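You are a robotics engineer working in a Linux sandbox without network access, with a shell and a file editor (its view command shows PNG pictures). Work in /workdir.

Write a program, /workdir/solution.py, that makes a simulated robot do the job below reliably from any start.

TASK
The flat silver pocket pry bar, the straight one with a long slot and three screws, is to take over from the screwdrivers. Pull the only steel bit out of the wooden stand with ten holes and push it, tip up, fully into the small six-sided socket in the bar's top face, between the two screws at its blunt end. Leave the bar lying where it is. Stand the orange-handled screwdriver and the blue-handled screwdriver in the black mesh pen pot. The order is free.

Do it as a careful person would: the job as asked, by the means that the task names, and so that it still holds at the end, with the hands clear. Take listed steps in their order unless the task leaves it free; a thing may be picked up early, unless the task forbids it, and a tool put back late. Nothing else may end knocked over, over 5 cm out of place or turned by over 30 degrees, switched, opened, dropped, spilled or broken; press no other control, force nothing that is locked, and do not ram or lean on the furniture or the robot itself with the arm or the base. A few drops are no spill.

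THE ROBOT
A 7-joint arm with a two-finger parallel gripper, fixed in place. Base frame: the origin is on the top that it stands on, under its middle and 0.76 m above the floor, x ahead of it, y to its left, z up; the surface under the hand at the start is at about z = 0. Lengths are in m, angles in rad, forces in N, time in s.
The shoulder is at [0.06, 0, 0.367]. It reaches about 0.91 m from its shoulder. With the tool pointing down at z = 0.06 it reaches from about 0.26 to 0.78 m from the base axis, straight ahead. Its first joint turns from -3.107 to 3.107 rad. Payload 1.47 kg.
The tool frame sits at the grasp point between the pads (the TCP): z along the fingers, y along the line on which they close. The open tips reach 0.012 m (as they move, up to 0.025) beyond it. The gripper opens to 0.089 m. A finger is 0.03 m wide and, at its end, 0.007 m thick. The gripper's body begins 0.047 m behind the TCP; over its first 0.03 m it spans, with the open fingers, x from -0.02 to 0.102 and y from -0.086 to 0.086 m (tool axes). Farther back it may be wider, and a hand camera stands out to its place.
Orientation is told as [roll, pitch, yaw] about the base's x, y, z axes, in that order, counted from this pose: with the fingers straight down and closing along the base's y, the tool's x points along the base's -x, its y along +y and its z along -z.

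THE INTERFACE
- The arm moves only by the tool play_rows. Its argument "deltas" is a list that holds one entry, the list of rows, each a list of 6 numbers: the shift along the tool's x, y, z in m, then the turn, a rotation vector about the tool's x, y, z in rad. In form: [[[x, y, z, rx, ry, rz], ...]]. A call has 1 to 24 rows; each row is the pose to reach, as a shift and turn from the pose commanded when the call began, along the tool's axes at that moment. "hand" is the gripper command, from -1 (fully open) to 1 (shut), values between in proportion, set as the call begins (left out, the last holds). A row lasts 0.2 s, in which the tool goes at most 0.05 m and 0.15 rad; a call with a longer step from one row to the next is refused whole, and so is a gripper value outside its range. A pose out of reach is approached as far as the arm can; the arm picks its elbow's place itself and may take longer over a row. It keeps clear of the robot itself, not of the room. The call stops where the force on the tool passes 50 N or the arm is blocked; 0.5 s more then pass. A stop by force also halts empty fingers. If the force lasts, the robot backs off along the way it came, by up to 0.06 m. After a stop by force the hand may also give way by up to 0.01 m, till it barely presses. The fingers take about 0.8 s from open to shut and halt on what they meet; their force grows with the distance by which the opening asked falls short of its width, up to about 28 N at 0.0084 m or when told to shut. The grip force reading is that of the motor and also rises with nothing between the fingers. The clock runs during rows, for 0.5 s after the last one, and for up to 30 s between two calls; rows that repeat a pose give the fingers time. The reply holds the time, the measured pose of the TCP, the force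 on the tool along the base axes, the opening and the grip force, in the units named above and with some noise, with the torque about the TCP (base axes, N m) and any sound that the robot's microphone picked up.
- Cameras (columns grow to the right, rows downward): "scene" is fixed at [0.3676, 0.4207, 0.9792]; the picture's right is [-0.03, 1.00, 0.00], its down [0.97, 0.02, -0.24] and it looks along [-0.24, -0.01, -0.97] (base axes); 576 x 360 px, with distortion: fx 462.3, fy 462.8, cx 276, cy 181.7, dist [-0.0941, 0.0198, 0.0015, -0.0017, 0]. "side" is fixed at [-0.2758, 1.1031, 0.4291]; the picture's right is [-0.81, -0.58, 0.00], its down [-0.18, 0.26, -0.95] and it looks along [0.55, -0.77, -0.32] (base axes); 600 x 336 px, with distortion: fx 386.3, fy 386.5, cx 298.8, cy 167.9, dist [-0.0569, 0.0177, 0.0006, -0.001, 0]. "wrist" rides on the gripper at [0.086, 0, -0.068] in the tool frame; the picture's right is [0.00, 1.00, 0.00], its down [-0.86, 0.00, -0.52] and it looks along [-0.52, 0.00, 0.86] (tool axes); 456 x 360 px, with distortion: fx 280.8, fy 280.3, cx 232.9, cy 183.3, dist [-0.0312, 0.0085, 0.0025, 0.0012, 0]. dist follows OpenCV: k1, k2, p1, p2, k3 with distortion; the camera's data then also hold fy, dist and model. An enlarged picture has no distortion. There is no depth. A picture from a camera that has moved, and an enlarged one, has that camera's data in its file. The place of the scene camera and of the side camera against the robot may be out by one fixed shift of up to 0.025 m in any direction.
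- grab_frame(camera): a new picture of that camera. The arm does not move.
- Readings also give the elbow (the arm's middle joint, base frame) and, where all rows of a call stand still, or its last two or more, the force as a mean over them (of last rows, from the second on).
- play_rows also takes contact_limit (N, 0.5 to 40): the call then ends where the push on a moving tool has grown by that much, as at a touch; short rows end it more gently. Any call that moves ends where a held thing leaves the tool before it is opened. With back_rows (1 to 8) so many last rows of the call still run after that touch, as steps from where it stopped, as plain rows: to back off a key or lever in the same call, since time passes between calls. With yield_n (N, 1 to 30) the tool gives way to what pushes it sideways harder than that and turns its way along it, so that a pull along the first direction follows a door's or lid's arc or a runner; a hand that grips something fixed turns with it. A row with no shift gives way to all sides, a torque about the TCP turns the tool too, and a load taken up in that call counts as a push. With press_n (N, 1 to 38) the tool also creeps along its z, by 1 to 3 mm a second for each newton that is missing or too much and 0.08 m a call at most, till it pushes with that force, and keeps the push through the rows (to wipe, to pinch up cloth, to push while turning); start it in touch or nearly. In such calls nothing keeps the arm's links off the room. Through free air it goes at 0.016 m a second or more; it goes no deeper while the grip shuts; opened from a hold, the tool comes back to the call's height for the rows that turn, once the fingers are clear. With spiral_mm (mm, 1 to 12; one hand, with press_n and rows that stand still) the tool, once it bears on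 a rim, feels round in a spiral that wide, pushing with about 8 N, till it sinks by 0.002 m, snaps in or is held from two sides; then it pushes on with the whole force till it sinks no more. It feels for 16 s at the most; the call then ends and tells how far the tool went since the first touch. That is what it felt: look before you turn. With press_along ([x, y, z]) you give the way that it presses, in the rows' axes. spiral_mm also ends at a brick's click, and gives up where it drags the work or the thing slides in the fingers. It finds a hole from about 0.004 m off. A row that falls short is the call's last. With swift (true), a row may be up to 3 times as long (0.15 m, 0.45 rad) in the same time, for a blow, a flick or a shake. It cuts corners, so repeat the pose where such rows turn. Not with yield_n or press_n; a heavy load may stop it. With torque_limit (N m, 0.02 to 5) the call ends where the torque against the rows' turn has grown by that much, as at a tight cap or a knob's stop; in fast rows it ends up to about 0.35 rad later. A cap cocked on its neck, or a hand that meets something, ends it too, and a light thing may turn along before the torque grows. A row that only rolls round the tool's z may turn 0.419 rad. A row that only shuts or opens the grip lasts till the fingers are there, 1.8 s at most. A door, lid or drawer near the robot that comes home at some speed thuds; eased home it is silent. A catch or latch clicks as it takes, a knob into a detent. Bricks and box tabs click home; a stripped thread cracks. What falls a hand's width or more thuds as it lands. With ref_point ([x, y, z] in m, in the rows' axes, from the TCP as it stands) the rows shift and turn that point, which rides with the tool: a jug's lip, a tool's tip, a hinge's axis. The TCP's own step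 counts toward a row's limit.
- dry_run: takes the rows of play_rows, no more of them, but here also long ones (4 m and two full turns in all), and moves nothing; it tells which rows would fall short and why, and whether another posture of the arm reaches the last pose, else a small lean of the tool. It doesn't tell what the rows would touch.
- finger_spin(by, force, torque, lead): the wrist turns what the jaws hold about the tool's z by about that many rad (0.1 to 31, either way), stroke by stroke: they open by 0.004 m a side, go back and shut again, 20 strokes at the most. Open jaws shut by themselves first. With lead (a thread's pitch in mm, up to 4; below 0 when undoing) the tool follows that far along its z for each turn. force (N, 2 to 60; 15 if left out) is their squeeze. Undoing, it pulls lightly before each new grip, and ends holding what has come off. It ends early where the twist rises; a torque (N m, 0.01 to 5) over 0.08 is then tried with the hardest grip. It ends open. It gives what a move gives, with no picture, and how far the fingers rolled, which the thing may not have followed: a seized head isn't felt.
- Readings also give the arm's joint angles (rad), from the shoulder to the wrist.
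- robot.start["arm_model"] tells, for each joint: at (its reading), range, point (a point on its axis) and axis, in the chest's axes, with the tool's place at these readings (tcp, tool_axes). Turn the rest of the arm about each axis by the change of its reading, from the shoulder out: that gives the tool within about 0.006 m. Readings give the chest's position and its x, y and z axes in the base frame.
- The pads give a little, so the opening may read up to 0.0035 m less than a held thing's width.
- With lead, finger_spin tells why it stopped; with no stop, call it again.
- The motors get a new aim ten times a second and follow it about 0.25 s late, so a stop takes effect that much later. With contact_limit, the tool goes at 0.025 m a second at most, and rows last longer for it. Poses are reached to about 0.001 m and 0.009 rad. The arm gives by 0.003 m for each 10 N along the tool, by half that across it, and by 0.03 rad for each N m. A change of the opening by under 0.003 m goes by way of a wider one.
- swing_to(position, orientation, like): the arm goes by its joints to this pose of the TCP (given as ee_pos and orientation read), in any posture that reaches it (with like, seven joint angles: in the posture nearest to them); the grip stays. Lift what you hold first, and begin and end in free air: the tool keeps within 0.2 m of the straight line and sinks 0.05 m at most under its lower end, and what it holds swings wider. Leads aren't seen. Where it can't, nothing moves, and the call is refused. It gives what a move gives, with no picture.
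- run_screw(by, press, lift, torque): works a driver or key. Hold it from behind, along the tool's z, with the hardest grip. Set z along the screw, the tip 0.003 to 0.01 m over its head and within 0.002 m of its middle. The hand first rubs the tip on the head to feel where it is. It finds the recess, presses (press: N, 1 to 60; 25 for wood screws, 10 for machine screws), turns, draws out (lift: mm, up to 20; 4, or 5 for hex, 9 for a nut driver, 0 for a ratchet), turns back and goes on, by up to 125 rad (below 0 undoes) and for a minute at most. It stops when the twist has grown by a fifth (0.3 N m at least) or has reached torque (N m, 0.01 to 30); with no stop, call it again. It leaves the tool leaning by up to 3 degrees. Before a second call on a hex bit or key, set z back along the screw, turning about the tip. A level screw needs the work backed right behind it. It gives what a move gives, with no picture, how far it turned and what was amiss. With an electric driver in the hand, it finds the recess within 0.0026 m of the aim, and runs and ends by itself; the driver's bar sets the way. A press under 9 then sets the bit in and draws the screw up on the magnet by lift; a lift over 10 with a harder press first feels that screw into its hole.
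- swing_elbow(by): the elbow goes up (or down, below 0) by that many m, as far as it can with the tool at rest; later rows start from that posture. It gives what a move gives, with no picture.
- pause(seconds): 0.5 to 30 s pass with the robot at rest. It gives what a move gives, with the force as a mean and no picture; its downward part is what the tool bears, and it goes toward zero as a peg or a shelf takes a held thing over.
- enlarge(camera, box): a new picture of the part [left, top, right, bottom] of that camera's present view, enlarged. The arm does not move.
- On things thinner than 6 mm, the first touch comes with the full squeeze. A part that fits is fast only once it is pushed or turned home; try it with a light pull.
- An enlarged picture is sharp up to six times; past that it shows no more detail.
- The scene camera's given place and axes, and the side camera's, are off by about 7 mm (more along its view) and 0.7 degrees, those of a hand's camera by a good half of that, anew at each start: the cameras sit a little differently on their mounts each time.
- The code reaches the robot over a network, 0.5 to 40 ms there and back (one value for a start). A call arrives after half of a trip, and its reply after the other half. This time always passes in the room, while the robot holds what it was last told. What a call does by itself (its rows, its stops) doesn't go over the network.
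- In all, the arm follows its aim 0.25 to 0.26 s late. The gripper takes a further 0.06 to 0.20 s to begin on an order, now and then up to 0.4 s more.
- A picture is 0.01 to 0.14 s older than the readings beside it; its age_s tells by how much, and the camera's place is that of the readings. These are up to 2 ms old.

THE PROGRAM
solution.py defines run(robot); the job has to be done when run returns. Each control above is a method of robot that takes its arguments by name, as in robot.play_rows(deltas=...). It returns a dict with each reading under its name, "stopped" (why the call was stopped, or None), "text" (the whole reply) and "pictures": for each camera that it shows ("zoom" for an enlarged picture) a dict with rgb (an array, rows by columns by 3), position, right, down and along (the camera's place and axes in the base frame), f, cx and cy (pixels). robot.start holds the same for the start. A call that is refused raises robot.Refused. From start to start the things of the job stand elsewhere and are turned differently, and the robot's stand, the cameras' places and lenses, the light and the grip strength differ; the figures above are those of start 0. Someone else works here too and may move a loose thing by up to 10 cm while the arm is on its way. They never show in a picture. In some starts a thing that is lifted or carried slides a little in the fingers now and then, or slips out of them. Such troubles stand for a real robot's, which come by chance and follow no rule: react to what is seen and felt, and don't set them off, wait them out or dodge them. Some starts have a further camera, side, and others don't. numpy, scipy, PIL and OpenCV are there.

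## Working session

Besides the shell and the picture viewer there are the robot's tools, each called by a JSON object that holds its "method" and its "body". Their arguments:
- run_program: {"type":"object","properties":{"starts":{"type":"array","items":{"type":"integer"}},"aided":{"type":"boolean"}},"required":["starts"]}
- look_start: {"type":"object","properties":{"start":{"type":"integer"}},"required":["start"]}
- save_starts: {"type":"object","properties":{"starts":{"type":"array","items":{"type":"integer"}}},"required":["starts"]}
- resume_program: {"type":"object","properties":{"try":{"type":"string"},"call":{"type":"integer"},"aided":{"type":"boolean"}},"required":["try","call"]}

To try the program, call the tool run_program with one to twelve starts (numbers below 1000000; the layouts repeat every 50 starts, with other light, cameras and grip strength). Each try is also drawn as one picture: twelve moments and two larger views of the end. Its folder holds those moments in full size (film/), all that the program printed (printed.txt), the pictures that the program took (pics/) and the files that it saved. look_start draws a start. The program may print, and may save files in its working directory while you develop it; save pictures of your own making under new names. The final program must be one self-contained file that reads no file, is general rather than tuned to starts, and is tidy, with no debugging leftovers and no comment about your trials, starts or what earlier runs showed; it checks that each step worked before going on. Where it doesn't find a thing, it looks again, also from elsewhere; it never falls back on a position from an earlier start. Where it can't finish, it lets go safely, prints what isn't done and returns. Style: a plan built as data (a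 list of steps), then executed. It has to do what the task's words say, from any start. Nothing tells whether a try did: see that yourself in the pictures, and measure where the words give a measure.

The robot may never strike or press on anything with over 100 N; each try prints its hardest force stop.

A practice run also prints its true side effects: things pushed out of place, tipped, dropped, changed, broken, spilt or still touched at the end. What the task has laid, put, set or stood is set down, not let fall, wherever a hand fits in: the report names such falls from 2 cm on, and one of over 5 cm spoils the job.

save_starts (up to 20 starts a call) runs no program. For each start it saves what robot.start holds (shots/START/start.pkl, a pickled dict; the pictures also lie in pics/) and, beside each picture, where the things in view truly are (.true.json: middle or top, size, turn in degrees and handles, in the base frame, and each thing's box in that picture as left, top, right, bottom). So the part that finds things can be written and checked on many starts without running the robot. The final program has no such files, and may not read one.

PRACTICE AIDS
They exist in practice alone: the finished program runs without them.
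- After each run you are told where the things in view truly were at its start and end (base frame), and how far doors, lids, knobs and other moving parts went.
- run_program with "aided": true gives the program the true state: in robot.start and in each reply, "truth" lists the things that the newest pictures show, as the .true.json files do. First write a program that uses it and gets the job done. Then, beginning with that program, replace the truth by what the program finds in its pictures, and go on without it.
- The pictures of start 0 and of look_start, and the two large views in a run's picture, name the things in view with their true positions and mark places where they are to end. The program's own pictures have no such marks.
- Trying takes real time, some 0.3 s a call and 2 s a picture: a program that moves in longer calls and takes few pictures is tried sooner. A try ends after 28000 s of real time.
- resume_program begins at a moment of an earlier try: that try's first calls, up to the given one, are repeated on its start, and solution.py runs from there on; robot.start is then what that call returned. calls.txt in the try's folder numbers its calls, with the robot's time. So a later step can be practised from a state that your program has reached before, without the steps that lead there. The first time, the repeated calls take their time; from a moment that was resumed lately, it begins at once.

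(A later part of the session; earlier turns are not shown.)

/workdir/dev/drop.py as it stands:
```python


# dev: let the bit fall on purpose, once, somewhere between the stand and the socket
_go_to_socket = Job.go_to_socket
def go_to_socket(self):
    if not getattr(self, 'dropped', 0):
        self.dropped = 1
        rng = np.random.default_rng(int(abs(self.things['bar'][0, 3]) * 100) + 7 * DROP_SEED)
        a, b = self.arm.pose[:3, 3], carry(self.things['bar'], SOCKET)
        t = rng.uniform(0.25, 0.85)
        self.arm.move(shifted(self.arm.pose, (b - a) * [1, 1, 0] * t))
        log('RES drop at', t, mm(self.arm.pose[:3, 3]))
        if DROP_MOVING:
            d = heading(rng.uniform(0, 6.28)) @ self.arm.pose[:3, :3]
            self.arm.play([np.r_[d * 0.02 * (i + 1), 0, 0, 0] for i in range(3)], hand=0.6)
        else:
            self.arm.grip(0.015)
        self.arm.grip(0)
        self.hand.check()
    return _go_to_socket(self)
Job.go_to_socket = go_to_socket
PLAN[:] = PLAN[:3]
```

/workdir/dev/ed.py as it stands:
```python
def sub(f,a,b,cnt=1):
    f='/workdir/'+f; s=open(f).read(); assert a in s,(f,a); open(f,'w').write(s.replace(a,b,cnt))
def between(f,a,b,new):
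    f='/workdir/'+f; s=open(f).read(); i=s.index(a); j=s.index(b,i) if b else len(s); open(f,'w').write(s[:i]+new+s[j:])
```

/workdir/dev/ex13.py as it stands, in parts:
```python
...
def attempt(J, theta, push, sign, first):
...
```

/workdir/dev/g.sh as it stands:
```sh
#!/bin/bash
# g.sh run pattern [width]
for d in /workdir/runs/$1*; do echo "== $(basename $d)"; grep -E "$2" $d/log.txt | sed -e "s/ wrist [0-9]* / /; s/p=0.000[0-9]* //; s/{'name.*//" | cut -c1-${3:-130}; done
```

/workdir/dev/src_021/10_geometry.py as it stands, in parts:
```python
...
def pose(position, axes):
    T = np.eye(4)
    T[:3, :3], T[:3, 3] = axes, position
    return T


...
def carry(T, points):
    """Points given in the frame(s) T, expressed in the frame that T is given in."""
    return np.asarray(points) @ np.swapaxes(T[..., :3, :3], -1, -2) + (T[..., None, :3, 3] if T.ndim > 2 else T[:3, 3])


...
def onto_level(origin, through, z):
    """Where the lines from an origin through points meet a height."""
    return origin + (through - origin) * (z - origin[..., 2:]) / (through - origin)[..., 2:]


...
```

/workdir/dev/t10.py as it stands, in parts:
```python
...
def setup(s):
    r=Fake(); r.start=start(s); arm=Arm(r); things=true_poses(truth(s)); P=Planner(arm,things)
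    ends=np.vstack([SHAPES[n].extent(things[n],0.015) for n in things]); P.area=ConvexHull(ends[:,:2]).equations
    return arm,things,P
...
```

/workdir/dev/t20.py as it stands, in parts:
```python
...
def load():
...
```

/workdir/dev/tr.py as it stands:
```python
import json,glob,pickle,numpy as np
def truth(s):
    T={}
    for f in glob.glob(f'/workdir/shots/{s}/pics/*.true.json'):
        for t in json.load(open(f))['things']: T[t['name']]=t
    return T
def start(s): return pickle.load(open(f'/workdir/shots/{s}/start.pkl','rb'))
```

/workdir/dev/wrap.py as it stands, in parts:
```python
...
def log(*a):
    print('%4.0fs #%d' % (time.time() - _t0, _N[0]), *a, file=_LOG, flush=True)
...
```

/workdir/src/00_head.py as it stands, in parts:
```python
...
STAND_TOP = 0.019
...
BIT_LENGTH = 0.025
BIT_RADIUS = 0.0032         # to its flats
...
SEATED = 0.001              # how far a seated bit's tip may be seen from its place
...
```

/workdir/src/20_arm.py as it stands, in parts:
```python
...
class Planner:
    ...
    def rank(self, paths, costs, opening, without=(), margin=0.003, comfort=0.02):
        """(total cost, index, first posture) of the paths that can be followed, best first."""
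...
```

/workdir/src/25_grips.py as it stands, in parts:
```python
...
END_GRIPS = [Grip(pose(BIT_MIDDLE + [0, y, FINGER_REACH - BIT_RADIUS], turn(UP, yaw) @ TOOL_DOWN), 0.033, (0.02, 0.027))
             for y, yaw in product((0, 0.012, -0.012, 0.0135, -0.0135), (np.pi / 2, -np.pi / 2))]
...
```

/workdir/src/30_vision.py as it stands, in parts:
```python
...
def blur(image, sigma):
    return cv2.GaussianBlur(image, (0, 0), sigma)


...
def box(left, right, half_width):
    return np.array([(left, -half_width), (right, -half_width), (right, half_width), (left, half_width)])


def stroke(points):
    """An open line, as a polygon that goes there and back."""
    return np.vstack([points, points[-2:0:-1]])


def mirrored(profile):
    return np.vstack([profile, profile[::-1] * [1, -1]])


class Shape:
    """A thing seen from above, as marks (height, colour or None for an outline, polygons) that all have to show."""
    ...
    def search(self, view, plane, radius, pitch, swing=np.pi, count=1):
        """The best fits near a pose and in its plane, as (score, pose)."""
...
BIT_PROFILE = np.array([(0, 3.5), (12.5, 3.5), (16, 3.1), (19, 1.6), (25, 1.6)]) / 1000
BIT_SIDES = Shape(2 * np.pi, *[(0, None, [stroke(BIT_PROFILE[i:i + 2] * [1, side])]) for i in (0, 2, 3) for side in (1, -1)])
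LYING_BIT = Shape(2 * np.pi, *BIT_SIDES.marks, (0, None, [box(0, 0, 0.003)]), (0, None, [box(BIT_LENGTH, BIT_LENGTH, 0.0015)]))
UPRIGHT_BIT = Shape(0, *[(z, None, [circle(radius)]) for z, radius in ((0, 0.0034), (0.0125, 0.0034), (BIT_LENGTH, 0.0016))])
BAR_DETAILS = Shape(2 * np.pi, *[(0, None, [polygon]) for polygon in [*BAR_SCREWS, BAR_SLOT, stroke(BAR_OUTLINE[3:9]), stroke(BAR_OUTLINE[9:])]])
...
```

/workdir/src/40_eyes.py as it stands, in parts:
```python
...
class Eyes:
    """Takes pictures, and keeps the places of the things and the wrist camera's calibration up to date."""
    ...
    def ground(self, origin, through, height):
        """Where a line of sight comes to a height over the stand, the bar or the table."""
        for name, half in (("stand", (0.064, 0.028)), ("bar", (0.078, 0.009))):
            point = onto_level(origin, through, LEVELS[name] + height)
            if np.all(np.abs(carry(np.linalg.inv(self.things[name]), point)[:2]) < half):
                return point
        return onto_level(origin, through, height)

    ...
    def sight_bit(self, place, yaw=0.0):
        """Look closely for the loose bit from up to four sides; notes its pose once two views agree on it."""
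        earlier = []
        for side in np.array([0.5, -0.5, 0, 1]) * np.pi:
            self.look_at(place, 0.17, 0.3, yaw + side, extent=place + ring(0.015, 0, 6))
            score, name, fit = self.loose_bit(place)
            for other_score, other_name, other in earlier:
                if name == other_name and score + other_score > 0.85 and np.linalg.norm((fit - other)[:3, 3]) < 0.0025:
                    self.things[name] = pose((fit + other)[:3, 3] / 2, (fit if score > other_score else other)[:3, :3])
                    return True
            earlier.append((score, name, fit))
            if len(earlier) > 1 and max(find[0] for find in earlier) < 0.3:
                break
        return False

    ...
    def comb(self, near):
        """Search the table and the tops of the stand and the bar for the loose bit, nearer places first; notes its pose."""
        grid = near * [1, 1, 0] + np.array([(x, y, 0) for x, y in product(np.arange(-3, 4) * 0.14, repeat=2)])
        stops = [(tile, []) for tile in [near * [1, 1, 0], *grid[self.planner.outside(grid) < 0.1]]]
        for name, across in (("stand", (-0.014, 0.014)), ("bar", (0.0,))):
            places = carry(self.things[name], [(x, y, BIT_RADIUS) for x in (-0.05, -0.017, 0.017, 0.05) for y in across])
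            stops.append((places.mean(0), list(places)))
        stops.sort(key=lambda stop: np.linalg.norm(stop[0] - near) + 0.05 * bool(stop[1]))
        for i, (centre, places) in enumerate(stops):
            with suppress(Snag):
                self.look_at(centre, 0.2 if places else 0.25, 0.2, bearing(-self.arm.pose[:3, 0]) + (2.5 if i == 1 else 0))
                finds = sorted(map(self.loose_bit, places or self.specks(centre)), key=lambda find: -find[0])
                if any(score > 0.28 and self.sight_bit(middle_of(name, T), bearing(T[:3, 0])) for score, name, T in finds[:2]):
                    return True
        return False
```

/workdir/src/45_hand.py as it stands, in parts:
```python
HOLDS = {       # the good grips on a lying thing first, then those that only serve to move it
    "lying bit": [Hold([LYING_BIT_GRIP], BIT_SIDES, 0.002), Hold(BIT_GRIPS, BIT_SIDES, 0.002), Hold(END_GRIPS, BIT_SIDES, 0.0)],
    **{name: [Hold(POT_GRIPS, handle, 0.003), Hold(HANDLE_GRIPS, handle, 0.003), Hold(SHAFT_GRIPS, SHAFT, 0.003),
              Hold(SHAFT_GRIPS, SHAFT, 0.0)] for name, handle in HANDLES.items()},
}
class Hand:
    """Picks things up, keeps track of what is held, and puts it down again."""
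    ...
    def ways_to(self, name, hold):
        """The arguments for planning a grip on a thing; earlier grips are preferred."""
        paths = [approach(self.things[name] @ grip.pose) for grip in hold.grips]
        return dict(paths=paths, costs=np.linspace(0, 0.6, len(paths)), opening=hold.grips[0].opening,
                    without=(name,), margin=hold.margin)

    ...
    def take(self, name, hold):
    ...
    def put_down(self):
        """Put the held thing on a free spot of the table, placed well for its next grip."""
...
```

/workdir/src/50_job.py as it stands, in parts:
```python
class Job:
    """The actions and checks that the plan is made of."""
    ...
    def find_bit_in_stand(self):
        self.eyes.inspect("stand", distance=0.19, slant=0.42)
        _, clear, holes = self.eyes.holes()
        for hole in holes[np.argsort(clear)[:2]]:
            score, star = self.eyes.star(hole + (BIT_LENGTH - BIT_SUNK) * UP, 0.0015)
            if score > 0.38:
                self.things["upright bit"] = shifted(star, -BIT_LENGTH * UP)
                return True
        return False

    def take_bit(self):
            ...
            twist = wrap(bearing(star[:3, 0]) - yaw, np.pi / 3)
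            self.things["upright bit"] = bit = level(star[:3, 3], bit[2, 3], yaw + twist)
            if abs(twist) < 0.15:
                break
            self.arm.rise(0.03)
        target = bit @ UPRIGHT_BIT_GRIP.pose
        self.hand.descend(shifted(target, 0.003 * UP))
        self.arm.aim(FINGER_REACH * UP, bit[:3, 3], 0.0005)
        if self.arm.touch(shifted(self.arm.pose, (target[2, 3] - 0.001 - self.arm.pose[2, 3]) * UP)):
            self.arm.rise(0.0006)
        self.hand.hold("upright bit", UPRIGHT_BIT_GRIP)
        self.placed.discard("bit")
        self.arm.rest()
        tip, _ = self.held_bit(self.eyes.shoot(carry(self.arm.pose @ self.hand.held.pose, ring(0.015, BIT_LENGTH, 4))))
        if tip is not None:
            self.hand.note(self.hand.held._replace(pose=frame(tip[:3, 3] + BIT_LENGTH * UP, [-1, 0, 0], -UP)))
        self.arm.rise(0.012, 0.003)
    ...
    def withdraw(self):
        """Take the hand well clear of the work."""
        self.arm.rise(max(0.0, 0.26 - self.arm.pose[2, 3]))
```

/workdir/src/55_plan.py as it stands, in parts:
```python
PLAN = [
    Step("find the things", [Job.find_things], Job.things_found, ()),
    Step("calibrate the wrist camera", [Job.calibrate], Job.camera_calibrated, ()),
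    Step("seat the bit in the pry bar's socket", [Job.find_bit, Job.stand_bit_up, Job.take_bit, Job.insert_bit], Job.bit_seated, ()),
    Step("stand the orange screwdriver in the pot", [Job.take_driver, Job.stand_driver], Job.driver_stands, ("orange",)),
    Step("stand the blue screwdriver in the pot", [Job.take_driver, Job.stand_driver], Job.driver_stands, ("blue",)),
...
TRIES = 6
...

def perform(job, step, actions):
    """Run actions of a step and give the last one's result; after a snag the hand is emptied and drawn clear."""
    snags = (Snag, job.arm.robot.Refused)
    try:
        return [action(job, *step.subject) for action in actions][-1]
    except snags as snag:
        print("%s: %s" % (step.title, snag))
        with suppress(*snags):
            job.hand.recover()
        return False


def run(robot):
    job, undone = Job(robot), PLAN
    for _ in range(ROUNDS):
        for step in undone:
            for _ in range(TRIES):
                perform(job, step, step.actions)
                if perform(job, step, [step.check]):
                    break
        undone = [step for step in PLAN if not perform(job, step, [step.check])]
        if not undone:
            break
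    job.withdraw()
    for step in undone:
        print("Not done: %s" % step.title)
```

{"method": "run_program", "body": {"starts": [0,9,12], "aided": true}}

```text
start 0: the program ran to its end; ended at 310 s after 201 calls; force stops 0; side effects: none; picture: runs/026_start0/film.png
truly, at the start (base frame, m): size fifteen star bit middle [0.081, 0.4, 0.023], turned 0.0 degrees; pry bar side socket top [0.217, 0.603, 0.003], turned -92.0 degrees; cross screwdriver middle [0.149, 0.638, 0.011], turned 81.0 degrees; pen pot middle [0.306, 0.411, 0.049], turned 83.0 degrees; flat screwdriver middle [0.318, 0.696, 0.011], turned 60.0 degrees; bit stand middle [0.094, 0.4, 0.01], turned -90.0 degrees; cross bit middle [0.214, 0.526, 0.006], turned -92.0 degrees; pry bar cover plate middle [0.216, 0.562, 0.008], turned -92.0 degrees; pocket pry bar middle [0.215, 0.55, 0.004], turned -92.0 degrees; flat bit middle [0.216, 0.561, 0.006], turned -92.0 degrees
truly, at the end (base frame, m): size fifteen star bit middle [0.217, 0.603, 0.015], turned -25.0 degrees; pry bar side socket top [0.217, 0.603, 0.003], turned -94.0 degrees; cross screwdriver middle [0.149, 0.638, 0.011], turned 81.0 degrees; pen pot middle [0.306, 0.411, 0.049], turned 83.0 degrees; flat screwdriver middle [0.318, 0.696, 0.011], turned 60.0 degrees; socket-end screw middle [0.218, 0.612, 0.007], turned -94.0 degrees; notch screw middle [0.217, 0.587, 0.007], turned -94.0 degrees; pry bar cover plate middle [0.214, 0.563, 0.008], turned -94.0 degrees; flat bit middle [0.214, 0.562, 0.006], turned -94.0 degrees; pocket pry bar middle [0.213, 0.551, 0.004], turned -94.0 degrees; cross bit middle [0.211, 0.527, 0.006], turned -94.0 degrees; tip-end screw middle [0.209, 0.502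, 0.007], turned -94.0 degrees; bit stand middle [0.094, 0.4, 0.01], turned -90.0 degrees; bunch of keys middle [0.504, 0.59, 0.003], turned -60.0 degrees; wristwatch middle [0.484, 0.41, 0.005], turned -93.0 degrees; wallet middle [0.534, 0.72, 0.009], turned -83.0 degrees
seat the bit in the pry bar's socket: the upright bit slipped out of the fingers
real 313s, 55 pictures

start 9: the program ran to its end; ended at 327 s after 210 calls; force stops 0; side effects: none; picture: runs/026_start9/film.png
truly, at the start (base frame, m): size fifteen star bit middle [0.234, 0.261, 0.023], turned -45.0 degrees; pry bar side socket top [0.473, 0.308, 0.003], turned -137.0 degrees; cross screwdriver middle [0.636, 0.386, 0.011], turned -149.0 degrees; pen pot middle [0.409, 0.108, 0.049], turned -120.0 degrees; flat screwdriver middle [0.495, 0.233, 0.011], turned 42.0 degrees; bit stand middle [0.243, 0.252, 0.01], turned -135.0 degrees; cross bit middle [0.417, 0.256, 0.006], turned -137.0 degrees; pry bar cover plate middle [0.444, 0.28, 0.008], turned -137.0 degrees; flat bit middle [0.443, 0.28, 0.006], turned -137.0 degrees; pocket pry bar middle [0.435, 0.272, 0.004], turned -137.0 degrees
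truly, at the end (base frame, m): size fifteen star bit middle [0.473, 0.308, 0.015], turned -63.0 degrees; pry bar side socket top [0.473, 0.308, 0.003], turned -136.0 degrees; cross screwdriver middle [0.636, 0.386, 0.011], turned -149.0 degrees; pen pot middle [0.409, 0.108, 0.049], turned -120.0 degrees; flat screwdriver middle [0.495, 0.233, 0.011], turned 42.0 degrees; socket-end screw middle [0.479, 0.314, 0.007], turned -136.0 degrees; notch screw middle [0.462, 0.296, 0.007], turned -136.0 degrees; pry bar cover plate middle [0.443, 0.279, 0.008], turned -136.0 degrees; flat bit middle [0.443, 0.279, 0.006], turned -136.0 degrees; pocket pry bar middle [0.435, 0.271, 0.004], turned -136.0 degrees; cross bit middle [0.418, 0.254, 0.006], turned -136.0 degrees; tip-end screw middle [0.4, 0.237, 0.007], turned -136.0 degrees; bit stand middle [0.243, 0.251, 0.01], turned -135.0 degrees; bunch of keys middle [0.667, 0.096, 0.003], turned -105.0 degrees; wristwatch middle [0.526, -0.017, 0.005], turned -138.0 degrees; wallet middle [0.781, 0.167, 0.009], turned -128.0 degrees
seat the bit in the pry bar's socket: the upright bit slipped out of the fingers
real 327s, 52 pictures

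start 12: the program ran to its end; ended at 1552 s after 803 calls; force stops 0; side effects: none; picture: runs/026_start12/film.png
truly, at the start (base frame, m): size fifteen star bit middle [0.193, 0.4, 0.023], turned 0.0 degrees; pry bar side socket top [0.329, 0.603, 0.003], turned -92.0 degrees; cross screwdriver middle [0.406, 0.607, 0.011], turned 61.0 degrees; pen pot middle [0.448, 0.437, 0.049], turned -105.0 degrees; flat screwdriver middle [0.205, 0.511, 0.011], turned 170.0 degrees; bit stand middle [0.206, 0.4, 0.01], turned -90.0 degrees; cross bit middle [0.326, 0.526, 0.006], turned -92.0 degrees; pry bar cover plate middle [0.328, 0.562, 0.008], turned -92.0 degrees; pocket pry bar middle [0.327, 0.55, 0.004], turned -92.0 degrees; flat bit middle [0.328, 0.561, 0.006], turned -92.0 degrees
truly, at the end (base frame, m): size fifteen star bit middle [0.208, 0.471, 0.003], turned 178.0 degrees; pry bar side socket top [0.329, 0.603, 0.003], turned -92.0 degrees; cross screwdriver middle [0.406, 0.607, 0.011], turned 61.0 degrees; pen pot middle [0.448, 0.437, 0.049], turned -105.0 degrees; flat screwdriver middle [0.205, 0.511, 0.011], turned 170.0 degrees; bit stand middle [0.206, 0.4, 0.01], turned -90.0 degrees; cross bit middle [0.326, 0.526, 0.006], turned -92.0 degrees; pocket pry bar middle [0.327, 0.55, 0.004], turned -92.0 degrees; pry bar cover plate middle [0.328, 0.562, 0.008], turned -92.0 degrees; flat bit middle [0.328, 0.561, 0.006], turned -92.0 degrees
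truly, parts that move: calliper slide slides from 0 (shut) to 100 (open) mm: -0 at the start, -0 to -0 on the way, -0 at the end
seat the bit in the pry bar's socket: the upright bit slipped out of the fingers
seat the bit in the pry bar's socket: no clear way to the lying bit
seat the bit in the pry bar's socket: no clear way to the lying bit
seat the bit in the pry bar's socket: no clear way to the lying bit
seat the bit in the pry bar's socket: the bit is not to be seen
seat the bit in the pry bar's socket: no clear way to the lying bit
Not done: seat the bit in the pry bar's socket
real 1678s, 319 pictures
```

```bash
cd /workdir; dev/g.sh 026_start12 'RES (loose|set)|SNAG' 120 | awk 'NR<16'; dev/g.sh 026_start12 'SNAG'; dev/g.sh 026_start12 'RES loose' | awk '{print $5, $6}' | sort -r | uniq -c | head -12 | tr '\n' ';';  dev/g.sh 026_start[09] 'RES (loose|set|seat|touch)|SNAG|held bit|BIT_SIDES' 110
```

```text
== 026_start12
  96s #24 SNAG the upright bit slipped out of the fingers
 125s #33 RES loose 0.34 lying bit [196.1, 453.8, 3.2] true [0.208, 0.471, 0.003] [-0.002, 0.008]
 131s #34 RES loose 0.22 upright bit [63.0, 511.1, 12.5] true [0.208, 0.471, 0.003] [-0.002, 0.008]
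 137s #35 RES loose 0.22 lying bit [90.0, 409.3, 3.2] true [0.208, 0.471, 0.003] [-0.002, 0.008]
 144s #36 RES loose 0.35 lying bit [200.7, 453.4, 22.2] true [0.208, 0.471, 0.003] [-0.002, 0.008]
 152s #37 RES loose 0.34 lying bit [202.9, 451.9, 22.2] true [0.208, 0.471, 0.003] [-0.002, 0.008]
 160s #38 RES loose 0.35 lying bit [202.5, 453.1, 22.2] true [0.208, 0.471, 0.003] [-0.002, 0.008]
 168s #39 RES loose 0.36 lying bit [196.7, 439.6, 22.2] true [0.208, 0.471, 0.003] [-0.002, 0.008]
 177s #41 RES loose 0.55 lying bit [207.9, 472.8, 3.2] true [0.208, 0.471, 0.003] [-0.002, 0.008]
 184s #42 RES loose 0.38 lying bit [207.8, 470.3, 3.2] true [0.208, 0.471, 0.003] [-0.002, 0.008]
 189s #43 RES loose 0.25 lying bit [135.3, 297.3, 3.2] true [0.208, 0.471, 0.003] [-0.002, 0.008]
 196s #44 RES loose 0.41 lying bit [207.8, 474.0, 3.2] true [0.208, 0.471, 0.003] [-0.002, 0.008]
 205s #45 RES loose 0.35 lying bit [199.6, 458.4, 3.2] true [0.208, 0.471, 0.003] [-0.002, 0.008]
 212s #46 RES loose 0.50 lying bit [207.2, 471.8, 3.2] true [0.208, 0.471, 0.003] [-0.002, 0.008]
== 026_start12
  96s #24 SNAG the upright bit slipped out of the fingers
 222s #47 SNAG no clear way to the lying bit
 264s #54 SNAG no clear way to the lying bit
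 305s #60 SNAG the bit is not where it was
 602s #122 SNAG no clear way to the lying bit
 633s #128 SNAG the bit is not where it was
1383s #271 SNAG the bit is not to be seen
1675s #319 SNAG no clear way to the lying bit
      1 0.68 lying;      2 0.66 lying;      1 0.64 lying;      1 0.59 lying;      1 0.55 lying;      1 0.54 lying;      1 0.52 lying;      2 0.50 lying;      2 0.47 lying;      2 0.46 lying;      1 0.45 lying;      1 0.43 lying;== 026_start0
  94s #24 held bit 0.61 0.02 [0.5, 0.0, 8.7] [0.5, 0.0, 33.7] phase -0.3
  98s #24 SNAG the upright bit slipped out of the fingers
 135s #36 RES loose 0.31 lying bit [198.1, 493.1, 3.2] true [0.198, 0.493, 0.003] [-0.002, 0.008]
 141s #37 RES loose 0.27 upright bit [-18.5, 453.7, 12.5] true [0.198, 0.493, 0.003] [-0.002, 0.008]
 149s #38 RES loose 0.58 lying bit [198.0, 493.0, 3.2] true [0.198, 0.493, 0.003] [-0.002, 0.008]
 156s #39 RES loose 0.65 lying bit [197.7, 492.7, 3.2] true [0.198, 0.493, 0.003] [-0.002, 0.008]
 161s #40 S BIT_SIDES r=0.006 | 0.73 [196.5, 505.6, 3.2] -86.0
 175s #40 RES set down lying bit [0.0, -0.4, 0.1] [-0.5, -0.4, 0.4] [0.01, -0.05, -0.03]
 184s #41 RES loose 0.39 lying bit [284.8, 529.4, 3.2] true [0.286, 0.532, 0.003] [-0.002, 0.008]
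 192s #42 RES loose 0.72 lying bit [286.9, 531.9, 3.2] true [0.286, 0.532, 0.003] [-0.002, 0.008]
 198s #43 RES loose 0.41 lying bit [288.5, 532.4, 3.2] true [0.286, 0.532, 0.003] [-0.002, 0.008]
 203s #44 S BIT_SIDES r=0.006 | 0.66 [274.8, 538.1, 3.2] -28.7
 222s #44 RES set down lying bit [0.4, -0.9, 0.7] [0.8, 0.8, 0.9] [-0.02, 0.03, 0.0]
 233s #45 RES loose 0.44 upright bit [74.4, 388.4, 31.5] true [0.075, 0.388, 0.032] [0.019, 0.044]
 242s #46 RES loose 0.67 upright bit [75.1, 388.1, 31.5] true [0.075, 0.388, 0.032] [0.019, 0.044]
 252s #48 held bit 0.44 0.02 [-0.2, 0.3, 9.3] [-0.2, 0.3, 34.3] phase -1.7
 260s #49 held bit 0.68 0.48 [0.5, 0.6, 9.3] [0.3, 0.4, 34.3] phase -23.3
 265s #49 RES touch [-1.8, 0.1, 0.8] cos 1.0
 301s #52 RES seated 0.77 [-0.1, 0.0, -0.0] [0.003, 0.028]
 312s #55 RES seated 0.78 [-0.1, 0.0, 0.0] [0.003, 0.028]
== 026_start9
  94s #22 held bit 0.70 0.02 [1.3, 0.4, 9.6] [1.3, 0.4, 34.6] phase 0.3
  99s #22 SNAG the upright bit slipped out of the fingers
 129s #31 RES loose 0.44 lying bit [398.9, 263.8, 3.2] true [0.398, 0.264, 0.003] [-0.002, 0.008]
 135s #32 RES loose 0.23 lying bit [456.3, 463.4, 3.2] true [0.398, 0.264, 0.003] [-0.002, 0.008]
 140s #33 RES loose 0.26 lying bit [390.7, 429.2, 3.2] true [0.398, 0.264, 0.003] [-0.002, 0.008]
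 148s #34 RES loose 0.60 lying bit [398.6, 264.3, 3.2] true [0.398, 0.264, 0.003] [-0.002, 0.008]
 156s #35 RES loose 0.49 lying bit [398.3, 263.8, 3.2] true [0.398, 0.264, 0.003] [-0.002, 0.008]
 161s #36 S BIT_SIDES r=0.006 | 0.74 [399.8, 277.8, 3.2] -95.5
 175s #36 RES set down lying bit [-0.0, -0.7, 0.2] [0.2, -0.2, 0.5] [0.0, 0.02, 0.01]
 185s #37 RES loose 0.54 lying bit [350.8, 297.0, 3.2] true [0.353, 0.297, 0.003] [-0.002, 0.008]
 192s #38 RES loose 0.76 lying bit [353.4, 296.8, 3.2] true [0.353, 0.297, 0.003] [-0.002, 0.008]
 200s #39 RES loose 0.27 lying bit [354.4, 301.8, 3.2] true [0.353, 0.297, 0.003] [-0.002, 0.008]
 207s #40 RES loose 0.44 lying bit [353.7, 298.6, 3.2] true [0.353, 0.297, 0.003] [-0.002, 0.008]
 212s #41 S BIT_SIDES r=0.006 | 0.86 [353.5, 309.8, 3.2] -90.2
 234s #41 RES set down lying bit [-0.2, 0.0, -0.5] [0.0, 0.0, 0.6] [-0.01, 0.04, -0.01]
 246s #42 RES loose 0.45 upright bit [235.7, 243.1, 31.5] true [0.235, 0.243, 0.032] [0.019, 0.044]
 254s #43 RES loose 0.81 upright bit [235.8, 242.2, 31.5] true [0.235, 0.243, 0.032] [0.019, 0.044]
 265s #45 held bit 0.49 0.02 [0.1, 0.6, 7.6] [0.1, 0.6, 32.6] phase -1.0
 273s #46 held bit 0.76 0.86 [-0.3, -0.0, 7.6] [-0.0, -0.0, 32.6] phase -0.8
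 280s #46 RES touch [-1.8, 0.3, 0.5] cos 1.0
 314s #49 RES seated 0.77 [-0.2, 0.0, -0.0] [0.003, 0.028]
 326s #52 RES seated 0.80 [-0.2, 0.0, -0.0] [0.003, 0.028]
```

```bash
cd /workdir; dev/g.sh 026_start12 'RES loose|SNAG' 200 | awk '/SNAG/ {print $1, "SNAG"; next} {x=$8; y=$9; gsub(/[\[,]/,"",x); gsub(/,/,"",y); if ((x-208)^2+(y-471)^2<400) printf "%s %s(%.1f,%.1f) ", $2, $5, x-208, y-471}'; cat > dev/t23.py <<'E'
from lib import *
import t10
E
sed -n 1,25p dev/t10.py
```

```text
96s SNAG
#36 0.35(-7.3,-17.6) #37 0.34(-5.1,-19.1) #38 0.35(-5.5,-17.9) #41 0.55(-0.1,1.8) #42 0.38(-0.2,-0.7) #44 0.41(-0.2,3.0) #45 0.35(-8.4,-12.6) #46 0.50(-0.8,0.8) #47 0.39(0.0,1.8) 222s SNAG
#52 0.59(0.1,1.2) #54 0.46(-1.0,1.1) 264s SNAG
#57 0.43(0.1,-0.8) #58 0.28(-5.1,-17.1) #59 0.45(-0.8,0.9) #60 0.33(-0.1,1.4) 305s SNAG
#71 0.36(0.0,1.1) #73 0.40(-0.1,3.0) #74 0.30(-8.2,-17.0) #75 0.47(-1.2,0.8) #76 0.37(-0.2,1.6) #106 0.39(2.2,-0.9) #110 0.37(1.0,-1.1) #111 0.36(1.0,-18.9) #117 0.66(-0.4,1.1) #120 0.66(0.1,1.1) #121 0.27(-4.7,-17.2) #122 0.47(-1.0,1.1) 602s SNAG
#125 0.41(0.1,-0.9) #126 0.30(-8.0,-17.0) #127 0.32(3.7,0.8) #128 0.34(-0.3,1.3) 633s SNAG
#138 0.34(0.2,-19.0) #141 0.30(-6.1,-17.8) #143 0.38(-0.1,5.0) #170 0.46(-1.6,1.2) #173 0.41(0.0,-0.9) #174 0.30(-5.5,-18.7) #175 0.52(-1.1,0.9) #176 0.31(-0.3,1.3) #188 0.29(-1.0,-11.3) #189 0.34(-6.8,-16.9) #191 0.54(-0.1,1.1) #192 0.34(-5.6,-18.9) 1383s SNAG
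#286 0.40(13.8,-9.6) #314 0.68(-1.5,1.4) #317 0.64(0.0,1.2) #318 0.31(-5.7,-17.1) #319 0.50(-1.1,0.9) 1675s SNAG
from lib import *
class Fake: pass
def setup(s):
    r=Fake(); r.start=start(s); arm=Arm(r); things=true_poses(truth(s)); P=Planner(arm,things)
    ends=np.vstack([SHAPES[n].extent(things[n],0.015) for n in things]); P.area=ConvexHull(ends[:,:2]).equations
    return arm,things,P
if __name__=='__main__':
  for s in map(int,sys.argv[1:]):
    arm,things,P=setup(s); out='%2d'%s; t0=time.time()
    for name in ('orange','blue'):
        D=things[name]; P.load=np.zeros((0,4))
        good=P.rank([approach(D@g.pose) for g in POT_GRIPS],0.15*np.arange(4),0.042,without=(name,))
        anyg=[]
        for gs in (HANDLE_GRIPS,SHAFT_GRIPS):
            op=gs[0].opening
            anyg.append(len(P.rank([approach(D@g.pose) for g in gs],np.zeros(len(gs)),op,without=(name,))))
        g=POT_GRIPS[good[0][1]] if good else POT_GRIPS[0]; inside=np.linalg.inv(g.pose)
        things.pop(name); P.load=placed(inside,BULK[name])
        paths,costs=pot_paths(things['pot'],inside); R=P.rank(paths,costs,0.04,margin=0.001,comfort=0.006)
        out+=' | %s grip %s any %s place %d/%d'%(name[:2],[(int(i),round(float(c),1)) for c,i,_ in good[:1]],anyg,len(R),len(paths))
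        if R: things[name]=paths[R[0][1]][-1]@inside; out+=' c=%.2f/%.2f'%(R[0][0],costs[R[0][1]])
    print(out,'%.0fs'%(time.time()-t0),flush=True)
```

```bash
cd /workdir; cat > dev/t24.py <<'E'
from t20 import *
import re, multiprocessing as mp
cv2.setNumThreads(1)
P=BIT_PROFILE
def lit(rgb):
    level=np.sqrt(rgb[...,2]+4); return np.tanh((level-blur(level,14))/2.0)
body=mirrored(P[:2]); neck=mirrored(P[1:]); whole=mirrored(P)
S={'old':LYING_BIT,'lit1':Shape(2*np.pi,*LYING_BIT.marks,(0,lit,[whole])),'lit2':Shape(2*np.pi,*LYING_BIT.marks,(0,lit,[body]),(0,lit,[neck])),
   'lit4':Shape(2*np.pi,(0,None,[stroke(P[:2]),stroke(P[:2]*[1,-1])]),(0,None,[stroke(P[2:])]),(0,None,[stroke(P[2:]*[1,-1])]),(0,None,[box(0,0,0.003),box(BIT_LENGTH,BIT_LENGTH,0.0015)]),(0,lit,[body]),(0,lit,[neck]))}
V=[v for v in load() if not v.wide]
logs={}
for v in V:
    if v.d not in logs: logs[v.d]={int(a):float(b) for a,b in re.findall(r'#(\d+) RES loose (\S+) lying',open('runs/%s/log.txt'%v.d).read())}
pos=[v for v in V if v.has and not v.up and (v.d[:3]!='026' or v.d!='026_start12' or v.n in logs[v.d])]
neg=sorted([v for v in V if not v.has and v.n in logs[v.d]],key=lambda v:-logs[v.d][v.n])[:16]
def fp(i):
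    v=pos[i]; F=v.T@level([BIT_LENGTH,0],0,np.pi); out=[]
    for s in S.values():
        a,T=s.search(v,v.T,0.003,0.0004,0.1)[0]; b=s.search(v,F,0.004,0.0004,0.1)[0][0]
        out.append((a,b,np.linalg.norm((T-v.T)[:3,3])*1000))
    return out
def fn(i):
    v=neg[i]; e=Eyes.__new__(Eyes); e.things=v.r['things']; g=e.ground(v.camera[:3,3],v.mid,BIT_RADIUS)
    return [s.search(v,level(g,g[2]),0.018,0.0005)[0][0] for s in S.values()]
with mp.Pool(2) as p: A=np.array(p.map(fp,range(len(pos)))); N=np.array(p.map(fn,range(len(neg))))
print(len(pos),len(neg))
for k,name in enumerate(S):
    print(name,'pos pct 10/25/50/75',np.percentile(A[:,k,0],[10,25,50,75]).round(2),'flipped wins',(A[:,k,1]>A[:,k,0]).sum(),'err',np.percentile(A[:,k,2],[50,90]).round(1),'neg',np.sort(N[:,k])[::-1][:5].round(2),'above neg',(A[:,k,0]>N[:,k].max()).mean().round(2))
ims=[cv2.resize(v.pic['rgb'][...,::-1],(152,120),interpolation=cv2.INTER_AREA) for v in [pos[i] for i in np.argsort(A[:,2,0])[:16]]]
cv2.imwrite('/tmp/a.png',np.vstack([np.hstack(ims[:8]),np.hstack(ims[8:])])); print(np.sort(A[:,2,0])[:16].round(2))
E
time python dev/t24.py
```

```text
77 16
old pos pct 10/25/50/75 [0.23 0.33 0.45 0.53] flipped wins 18 err [1.3 2.6] neg [0.39 0.39 0.39 0.38 0.38] above neg 0.58
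lit1 pos pct 10/25/50/75 [0.25 0.28 0.48 0.56] flipped wins 23 err [1.3 2. ] neg [0.41 0.41 0.4  0.4  0.39] above neg 0.57
lit2 pos pct 10/25/50/75 [0.24 0.3  0.5  0.58] flipped wins 25 err [1.3 2.3] neg [0.41 0.41 0.4  0.39 0.38] above neg 0.57
lit4 pos pct 10/25/50/75 [0.29 0.4  0.58 0.72] flipped wins 21 err [1.4 2.7] neg [0.58 0.57 0.56 0.55 0.52] above neg 0.51
[0.11 0.16 0.17 0.17 0.18 0.22 0.22 0.23 0.24 0.25 0.27 0.27 0.27 0.27
 0.27 0.28]
real	3m50.926s
user	7m9.452s
sys	0m3.216s
```

View /tmp/a.png

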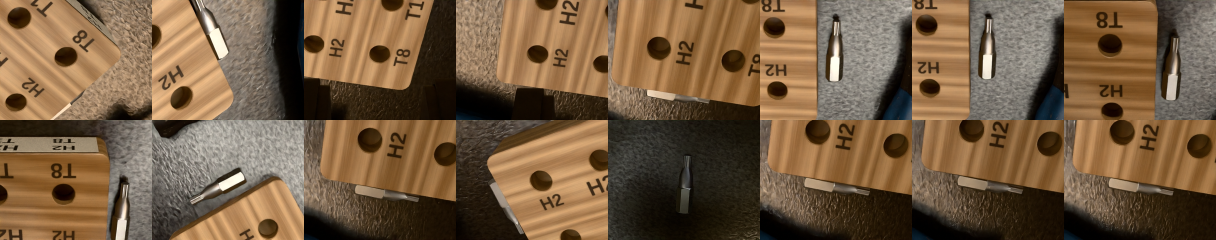

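```bash
cd /workdir; python - <<'E'
import sys; sys.path.insert(0,'dev')
from ed import *
between('dev/t24.py',"S={","V=[v","""side=BIT_SIDES.marks
foot=(0.0032,None,[box(0,0,0.0018)]); tip=(0.0012,None,[box(BIT_LENGTH,BIT_LENGTH,0.0012)]); sh=(0.0032,None,[box(0.0125,0.0125,0.0018)])
facet=(0.0032,None,[stroke(np.array([(0,0.00183*s),(0.0125,0.00183*s)])) for s in (1,-1)])
top=(0.0032,None,[box(0,0.0125,0.00183)])
S={'old':LYING_BIT,'hi':Shape(2*np.pi,*side,foot,tip),'hi+sh':Shape(2*np.pi,*side,foot,tip,sh),'all':Shape(2*np.pi,*side,foot,tip,sh,facet)}
def hidden(v):
    c=v.camera[:3,3]; p=onto_level(c,carry(v.T,[(0.005,0,0),(0.02,0,0)]),STAND_TOP)
    return np.all(np.abs(carry(np.linalg.inv(v.r['things']['stand']),p)[:,:2])<[0.067,0.031],1).any()
""")
sub('dev/t24.py','if v.has and not v.up and','if v.has and not v.up and not hidden(v) and')
sub('dev/t24.py','[:16]\ndef','[:10]\ndef')
E
time python dev/t24.py
```

```text
62 10
old pos pct 10/25/50/75 [0.33 0.39 0.48 0.59] flipped wins 4 err [1.2 2.5] neg [0.39 0.39 0.38 0.37 0.37] above neg 0.73
hi pos pct 10/25/50/75 [0.37 0.45 0.55 0.68] flipped wins 1 err [0.8 1.6] neg [0.46 0.43 0.41 0.38 0.38] above neg 0.74
hi+sh pos pct 10/25/50/75 [0.27 0.32 0.38 0.46] flipped wins 1 err [0.8 1.6] neg [0.44 0.35 0.29 0.29 0.27] above neg 0.35
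all pos pct 10/25/50/75 [0.29 0.34 0.41 0.48] flipped wins 1 err [0.8 1.3] neg [0.41 0.39 0.29 0.29 0.29] above neg 0.5
[0.21 0.23 0.23 0.25 0.25 0.27 0.27 0.28 0.29 0.29 0.29 0.29 0.3  0.31
 0.31 0.32]
real	3m40.848s
user	6m47.301s
sys	0m1.718s
```

```bash
cd /workdir; python - <<'E'
import sys; sys.path.insert(0,'dev')
from ed import *
between('src/30_vision.py','LYING_BIT = ','UPRIGHT_BIT = ','''LYING_BIT = Shape(2 * np.pi, *BIT_SIDES.marks, (BIT_RADIUS, None, [box(0, 0, 0.0018)]),
                  (0.0012, None, [box(BIT_LENGTH, BIT_LENGTH, 0.0012)]))
''')
f='src/40_eyes.py'
sub(f,'0.17, 0.3, yaw + side','0.17, 0.25, yaw + side')
between(f,'                if name == other_name','                    return True','''                if name == other_name and score + other_score > 0.9 and np.linalg.norm((fit - other)[:3, 3]) < 0.004:
                    between = np.average([fit[:3, 3], other[:3, 3]], 0, [score, other_score])
                    self.things[name] = pose(between, (fit if score > other_score else other)[:3, :3])
''')
sub(f,'any(score > 0.28 and','any(score > 0.3 and')
sub('src/50_job.py','target[2, 3] - 0.001 - self','target[2, 3] - 0.0005 - self')
between('src/55_plan.py','TRIES =','\n\ndef perform','''TRIES = 3       # of a step, before the other steps get their turn
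ROUNDS = 4
''')
between('src/55_plan.py','def run(',None,'''def attempt(job, step):
    """Do a step till its check holds; tells whether it does."""
    for _ in range(TRIES):
        perform(job, step, step.actions)
        if perform(job, step, [step.check]):
            return True
    return False


def run(robot):
    job = Job(robot)
    undone = PLAN
    for _ in range(ROUNDS):
        for step in undone:
            attempt(job, step)
        undone = [step for step in PLAN if not perform(job, step, [step.check])]
        if not undone:
            break
    job.withdraw()
    for step in undone:
        print("Not done: %s" % step.title)
''')
E
cat > dev/endgrip.py <<'E'
_fetch = Hand.fetch
def fetch(self, name, sight):
    if name == "lying bit" and not getattr(self, 'forced', 0):
        self.forced = 1
        self.take(name, HOLDS[name][2]._replace(grips=END_GRIPS[6:]))
        self.put_down(); sight(name)
    _fetch(self, name, sight)
Hand.fetch = fetch
_slide = Job.slide_in
def slide_in(self, *a):
    ok = _slide(self, *a)
    self.pressed = getattr(self, 'pressed', 0)
    return ok
Job.slide_in = slide_in
_offset = Job.bit_offset
def bit_offset(self):
    o = _offset(self)
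    if o < SEATED and not getattr(self, 'pressed', 0): self.pressed = 1; return 0.002
    return o
Job.bit_offset = bit_offset
ROUNDS = 1
E
printf 'DROP_SEED = 1\nDROP_MOVING = True\n' > /tmp/cfg.py; dev/b.sh /tmp/cfg.py dev/drop.py dev/endgrip.py
cat > dev/t23.py <<'E'
from t10 import *
for s in (12,0,9,5,24,30):
    arm,things,P=setup(s); things.pop('orange'); things.pop('blue'); h=Hand(arm,P,None); out=[]
    for nm,x,y,yaw in (('stand',0.071,0,90),('stand',0.068,0,90),('stand',0,0.032,0),('stand',0,-0.032,0),('stand',0,0.0405,90),('bar',0.05,0.0127,0),('bar',0.05,-0.0127,0),('bar',0.05,0.0215,90),('bar',0.05,-0.0215,90),('bar',0.05,0.02,45)):
        T=things[nm]@level([x,y],0,np.radians(yaw))@level([-0.0125,0],0); T[2,3]=BIT_RADIUS; things['lying bit']=T
        out.append(''.join(str(min(9,len(P.rank(**h.ways_to('lying bit',H))))) for H in HOLDS['lying bit']))
    print(s,out)
E
python dev/t23.py
```

```text
1515 solution.py
12 ['004', '002', '002', '002', '120', '004', '004', '140', '040', '000']
0 ['002', '001', '002', '002', '120', '004', '004', '130', '060', '000']
9 ['002', '001', '002', '002', '120', '004', '004', '130', '060', '000']
5 ['000', '000', '002', '002', '120', '004', '004', '140', '060', '000']
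24 ['004', '002', '002', '002', '120', '004', '004', '140', '060', '000']
30 ['002', '001', '002', '002', '120', '004', '004', '130', '060', '000']
```

{"method": "run_program", "body": {"starts": [3,10,13], "aided": true}}

```text
start 3: the program ran to its end; ended at 217 s after 157 calls; force stops 0; side effects: none; picture: runs/027_start3/film.png
truly, at the start (base frame, m): pry bar side socket top [0.207, 0.553, 0.003], turned -92.0 degrees; cross screwdriver middle [0.141, 0.645, 0.011], turned -76.0 degrees; pen pot middle [0.334, 0.254, 0.049], turned -167.0 degrees; flat screwdriver middle [0.363, 0.432, 0.011], turned 117.0 degrees; threadlocker cap middle [0.535, 0.17, 0.067], turned -80.0 degrees; threadlocker stick middle [0.535, 0.17, 0.034], turned -80.0 degrees; wristwatch middle [0.475, 0.36, 0.005], turned -93.0 degrees; torch middle [0.565, 0.37, 0.022], turned -86.0 degrees
truly, at the end (base frame, m): size fifteen star bit middle [0.132, 0.366, 0.003], turned -53.0 degrees; pry bar side socket top [0.207, 0.553, 0.003], turned -92.0 degrees; cross screwdriver middle [0.141, 0.645, 0.011], turned -76.0 degrees; pen pot middle [0.334, 0.254, 0.049], turned -167.0 degrees; flat screwdriver middle [0.363, 0.432, 0.011], turned 117.0 degrees; bit stand middle [0.085, 0.35, 0.01], turned -90.0 degrees; cross bit middle [0.204, 0.476, 0.006], turned -92.0 degrees; pocket pry bar middle [0.205, 0.5, 0.004], turned -92.0 degrees; pry bar cover plate middle [0.206, 0.512, 0.008], turned -92.0 degrees; flat bit middle [0.206, 0.511, 0.006], turned -92.0 degrees; wristwatch middle [0.475, 0.36, 0.005], turned -93.0 degrees; bunch of keys middle [0.495, 0.54, 0.003], turned -60.0 degrees
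seat the bit in the pry bar's socket: the upright bit slipped out of the fingers
seat the bit in the pry bar's socket: the fingers did not get the lying bit
seat the bit in the pry bar's socket: a swing was stopped: the held thing left the tool; the commanded pose is now the measured one
Not done: seat the bit in the pry bar's socket
real 227s, 51 pictures

start 10: the program ran to its end; ended at 164 s after 121 calls; force stops 0; side effects: none; picture: runs/027_start10/film.png
truly, at the start (base frame, m): pry bar side socket top [0.164, 0.653, 0.003], turned -92.0 degrees; cross screwdriver middle [0.161, 0.794, 0.011], turned 47.0 degrees; pen pot middle [0.285, 0.446, 0.049], turned 59.0 degrees; flat screwdriver middle [0.316, 0.614, 0.011], turned 83.0 degrees; threadlocker cap middle [0.535, 0.27, 0.067], turned -80.0 degrees; threadlocker stick middle [0.535, 0.27, 0.034], turned -80.0 degrees; wristwatch middle [0.431, 0.46, 0.005], turned -93.0 degrees; torch middle [0.521, 0.47, 0.022], turned -86.0 degrees; magnetic bit handle middle [0.244, 0.115, 0.011], turned 1.0 degrees
truly, at the end (base frame, m): size fifteen star bit middle [0.137, 0.58, 0.003], turned 31.0 degrees; pry bar side socket top [0.164, 0.653, 0.003], turned -92.0 degrees; cross screwdriver middle [0.161, 0.794, 0.011], turned 47.0 degrees; pen pot middle [0.285, 0.446, 0.049], turned 59.0 degrees; flat screwdriver middle [0.316, 0.614, 0.011], turned 83.0 degrees; tip-end screw middle [0.16, 0.551, 0.007], turned -92.0 degrees; cross bit middle [0.161, 0.576, 0.006], turned -92.0 degrees; pry bar cover plate middle [0.163, 0.612, 0.008], turned -92.0 degrees; flat bit middle [0.163, 0.611, 0.006], turned -92.0 degrees; pocket pry bar middle [0.162, 0.6, 0.004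], turned -92.0 degrees; notch screw middle [0.164, 0.636, 0.007], turned -92.0 degrees; socket-end screw middle [0.164, 0.661, 0.007], turned -92.0 degrees; bit stand middle [0.04, 0.45, 0.01], turned -90.0 degrees; wristwatch middle [0.431, 0.46, 0.005], turned -93.0 degrees; bunch of keys middle [0.451, 0.64, 0.003], turned -60.0 degrees
seat the bit in the pry bar's socket: the upright bit slipped out of the fingers
seat the bit in the pry bar's socket: no clear way to the lying bit
seat the bit in the pry bar's socket: the lying bit is not where it was
Not done: seat the bit in the pry bar's socket
real 190s, 44 pictures

start 13: the program ran to its end; ended at 1063 s after 588 calls; force stops 0; side effects: none; picture: runs/027_start13/film.png
truly, at the start (base frame, m): pry bar side socket top [0.217, 0.603, 0.003], turned -92.0 degrees; cross screwdriver middle [0.119, 0.698, 0.011], turned 150.0 degrees; pen pot middle [0.221, 0.27, 0.049], turned 142.0 degrees; flat screwdriver middle [0.355, 0.501, 0.011], turned -107.0 degrees; cross bit middle [0.214, 0.526, 0.006], turned -92.0 degrees; pry bar cover plate middle [0.216, 0.562, 0.008], turned -92.0 degrees; pocket pry bar middle [0.215, 0.55, 0.004], turned -92.0 degrees; flat bit middle [0.216, 0.561, 0.006], turned -92.0 degrees; bit stand middle [0.095, 0.4, 0.01], turned -90.0 degrees
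truly, at the end (base frame, m): pry bar side socket top [0.217, 0.603, 0.003], turned -92.0 degrees; cross screwdriver middle [0.119, 0.698, 0.011], turned 150.0 degrees; pen pot middle [0.221, 0.27, 0.049], turned 142.0 degrees; flat screwdriver middle [0.355, 0.501, 0.011], turned -107.0 degrees; pry bar cover plate middle [0.216, 0.562, 0.008], turned -92.0 degrees; flat bit middle [0.216, 0.561, 0.006], turned -92.0 degrees; pocket pry bar middle [0.215, 0.55, 0.004], turned -92.0 degrees; steel parts dish middle [0.235, 0.955, 0.021], turned -90.0 degrees; vernier calliper middle [0.094, 1.002, 0.003], turned -90.0 degrees; cross bit middle [0.214, 0.526, 0.006], turned -92.0 degrees; calliper slide middle [0.106, 1.049, 0.004], slid to -0.0 (shut 0.0, open 0.1); bit stand middle [0.094, 0.401, 0.01], turned -90.0 degrees
truly, parts that move: calliper slide slides from 0 (shut) to 100 (open) mm: -0 at the start, -0 to -0 on the way, -0 at the end; kitchen scale tare button slides from 0 (shut) to 2 (open) mm: -0 at the start, -0 to -0 on the way, -0 at the end
seat the bit in the pry bar's socket: the upright bit slipped out of the fingers
seat the bit in the pry bar's socket: the bit is not to be seen
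seat the bit in the pry bar's socket: the bit is not to be seen
Not done: seat the bit in the pry bar's socket
real 1209s, 246 pictures
```

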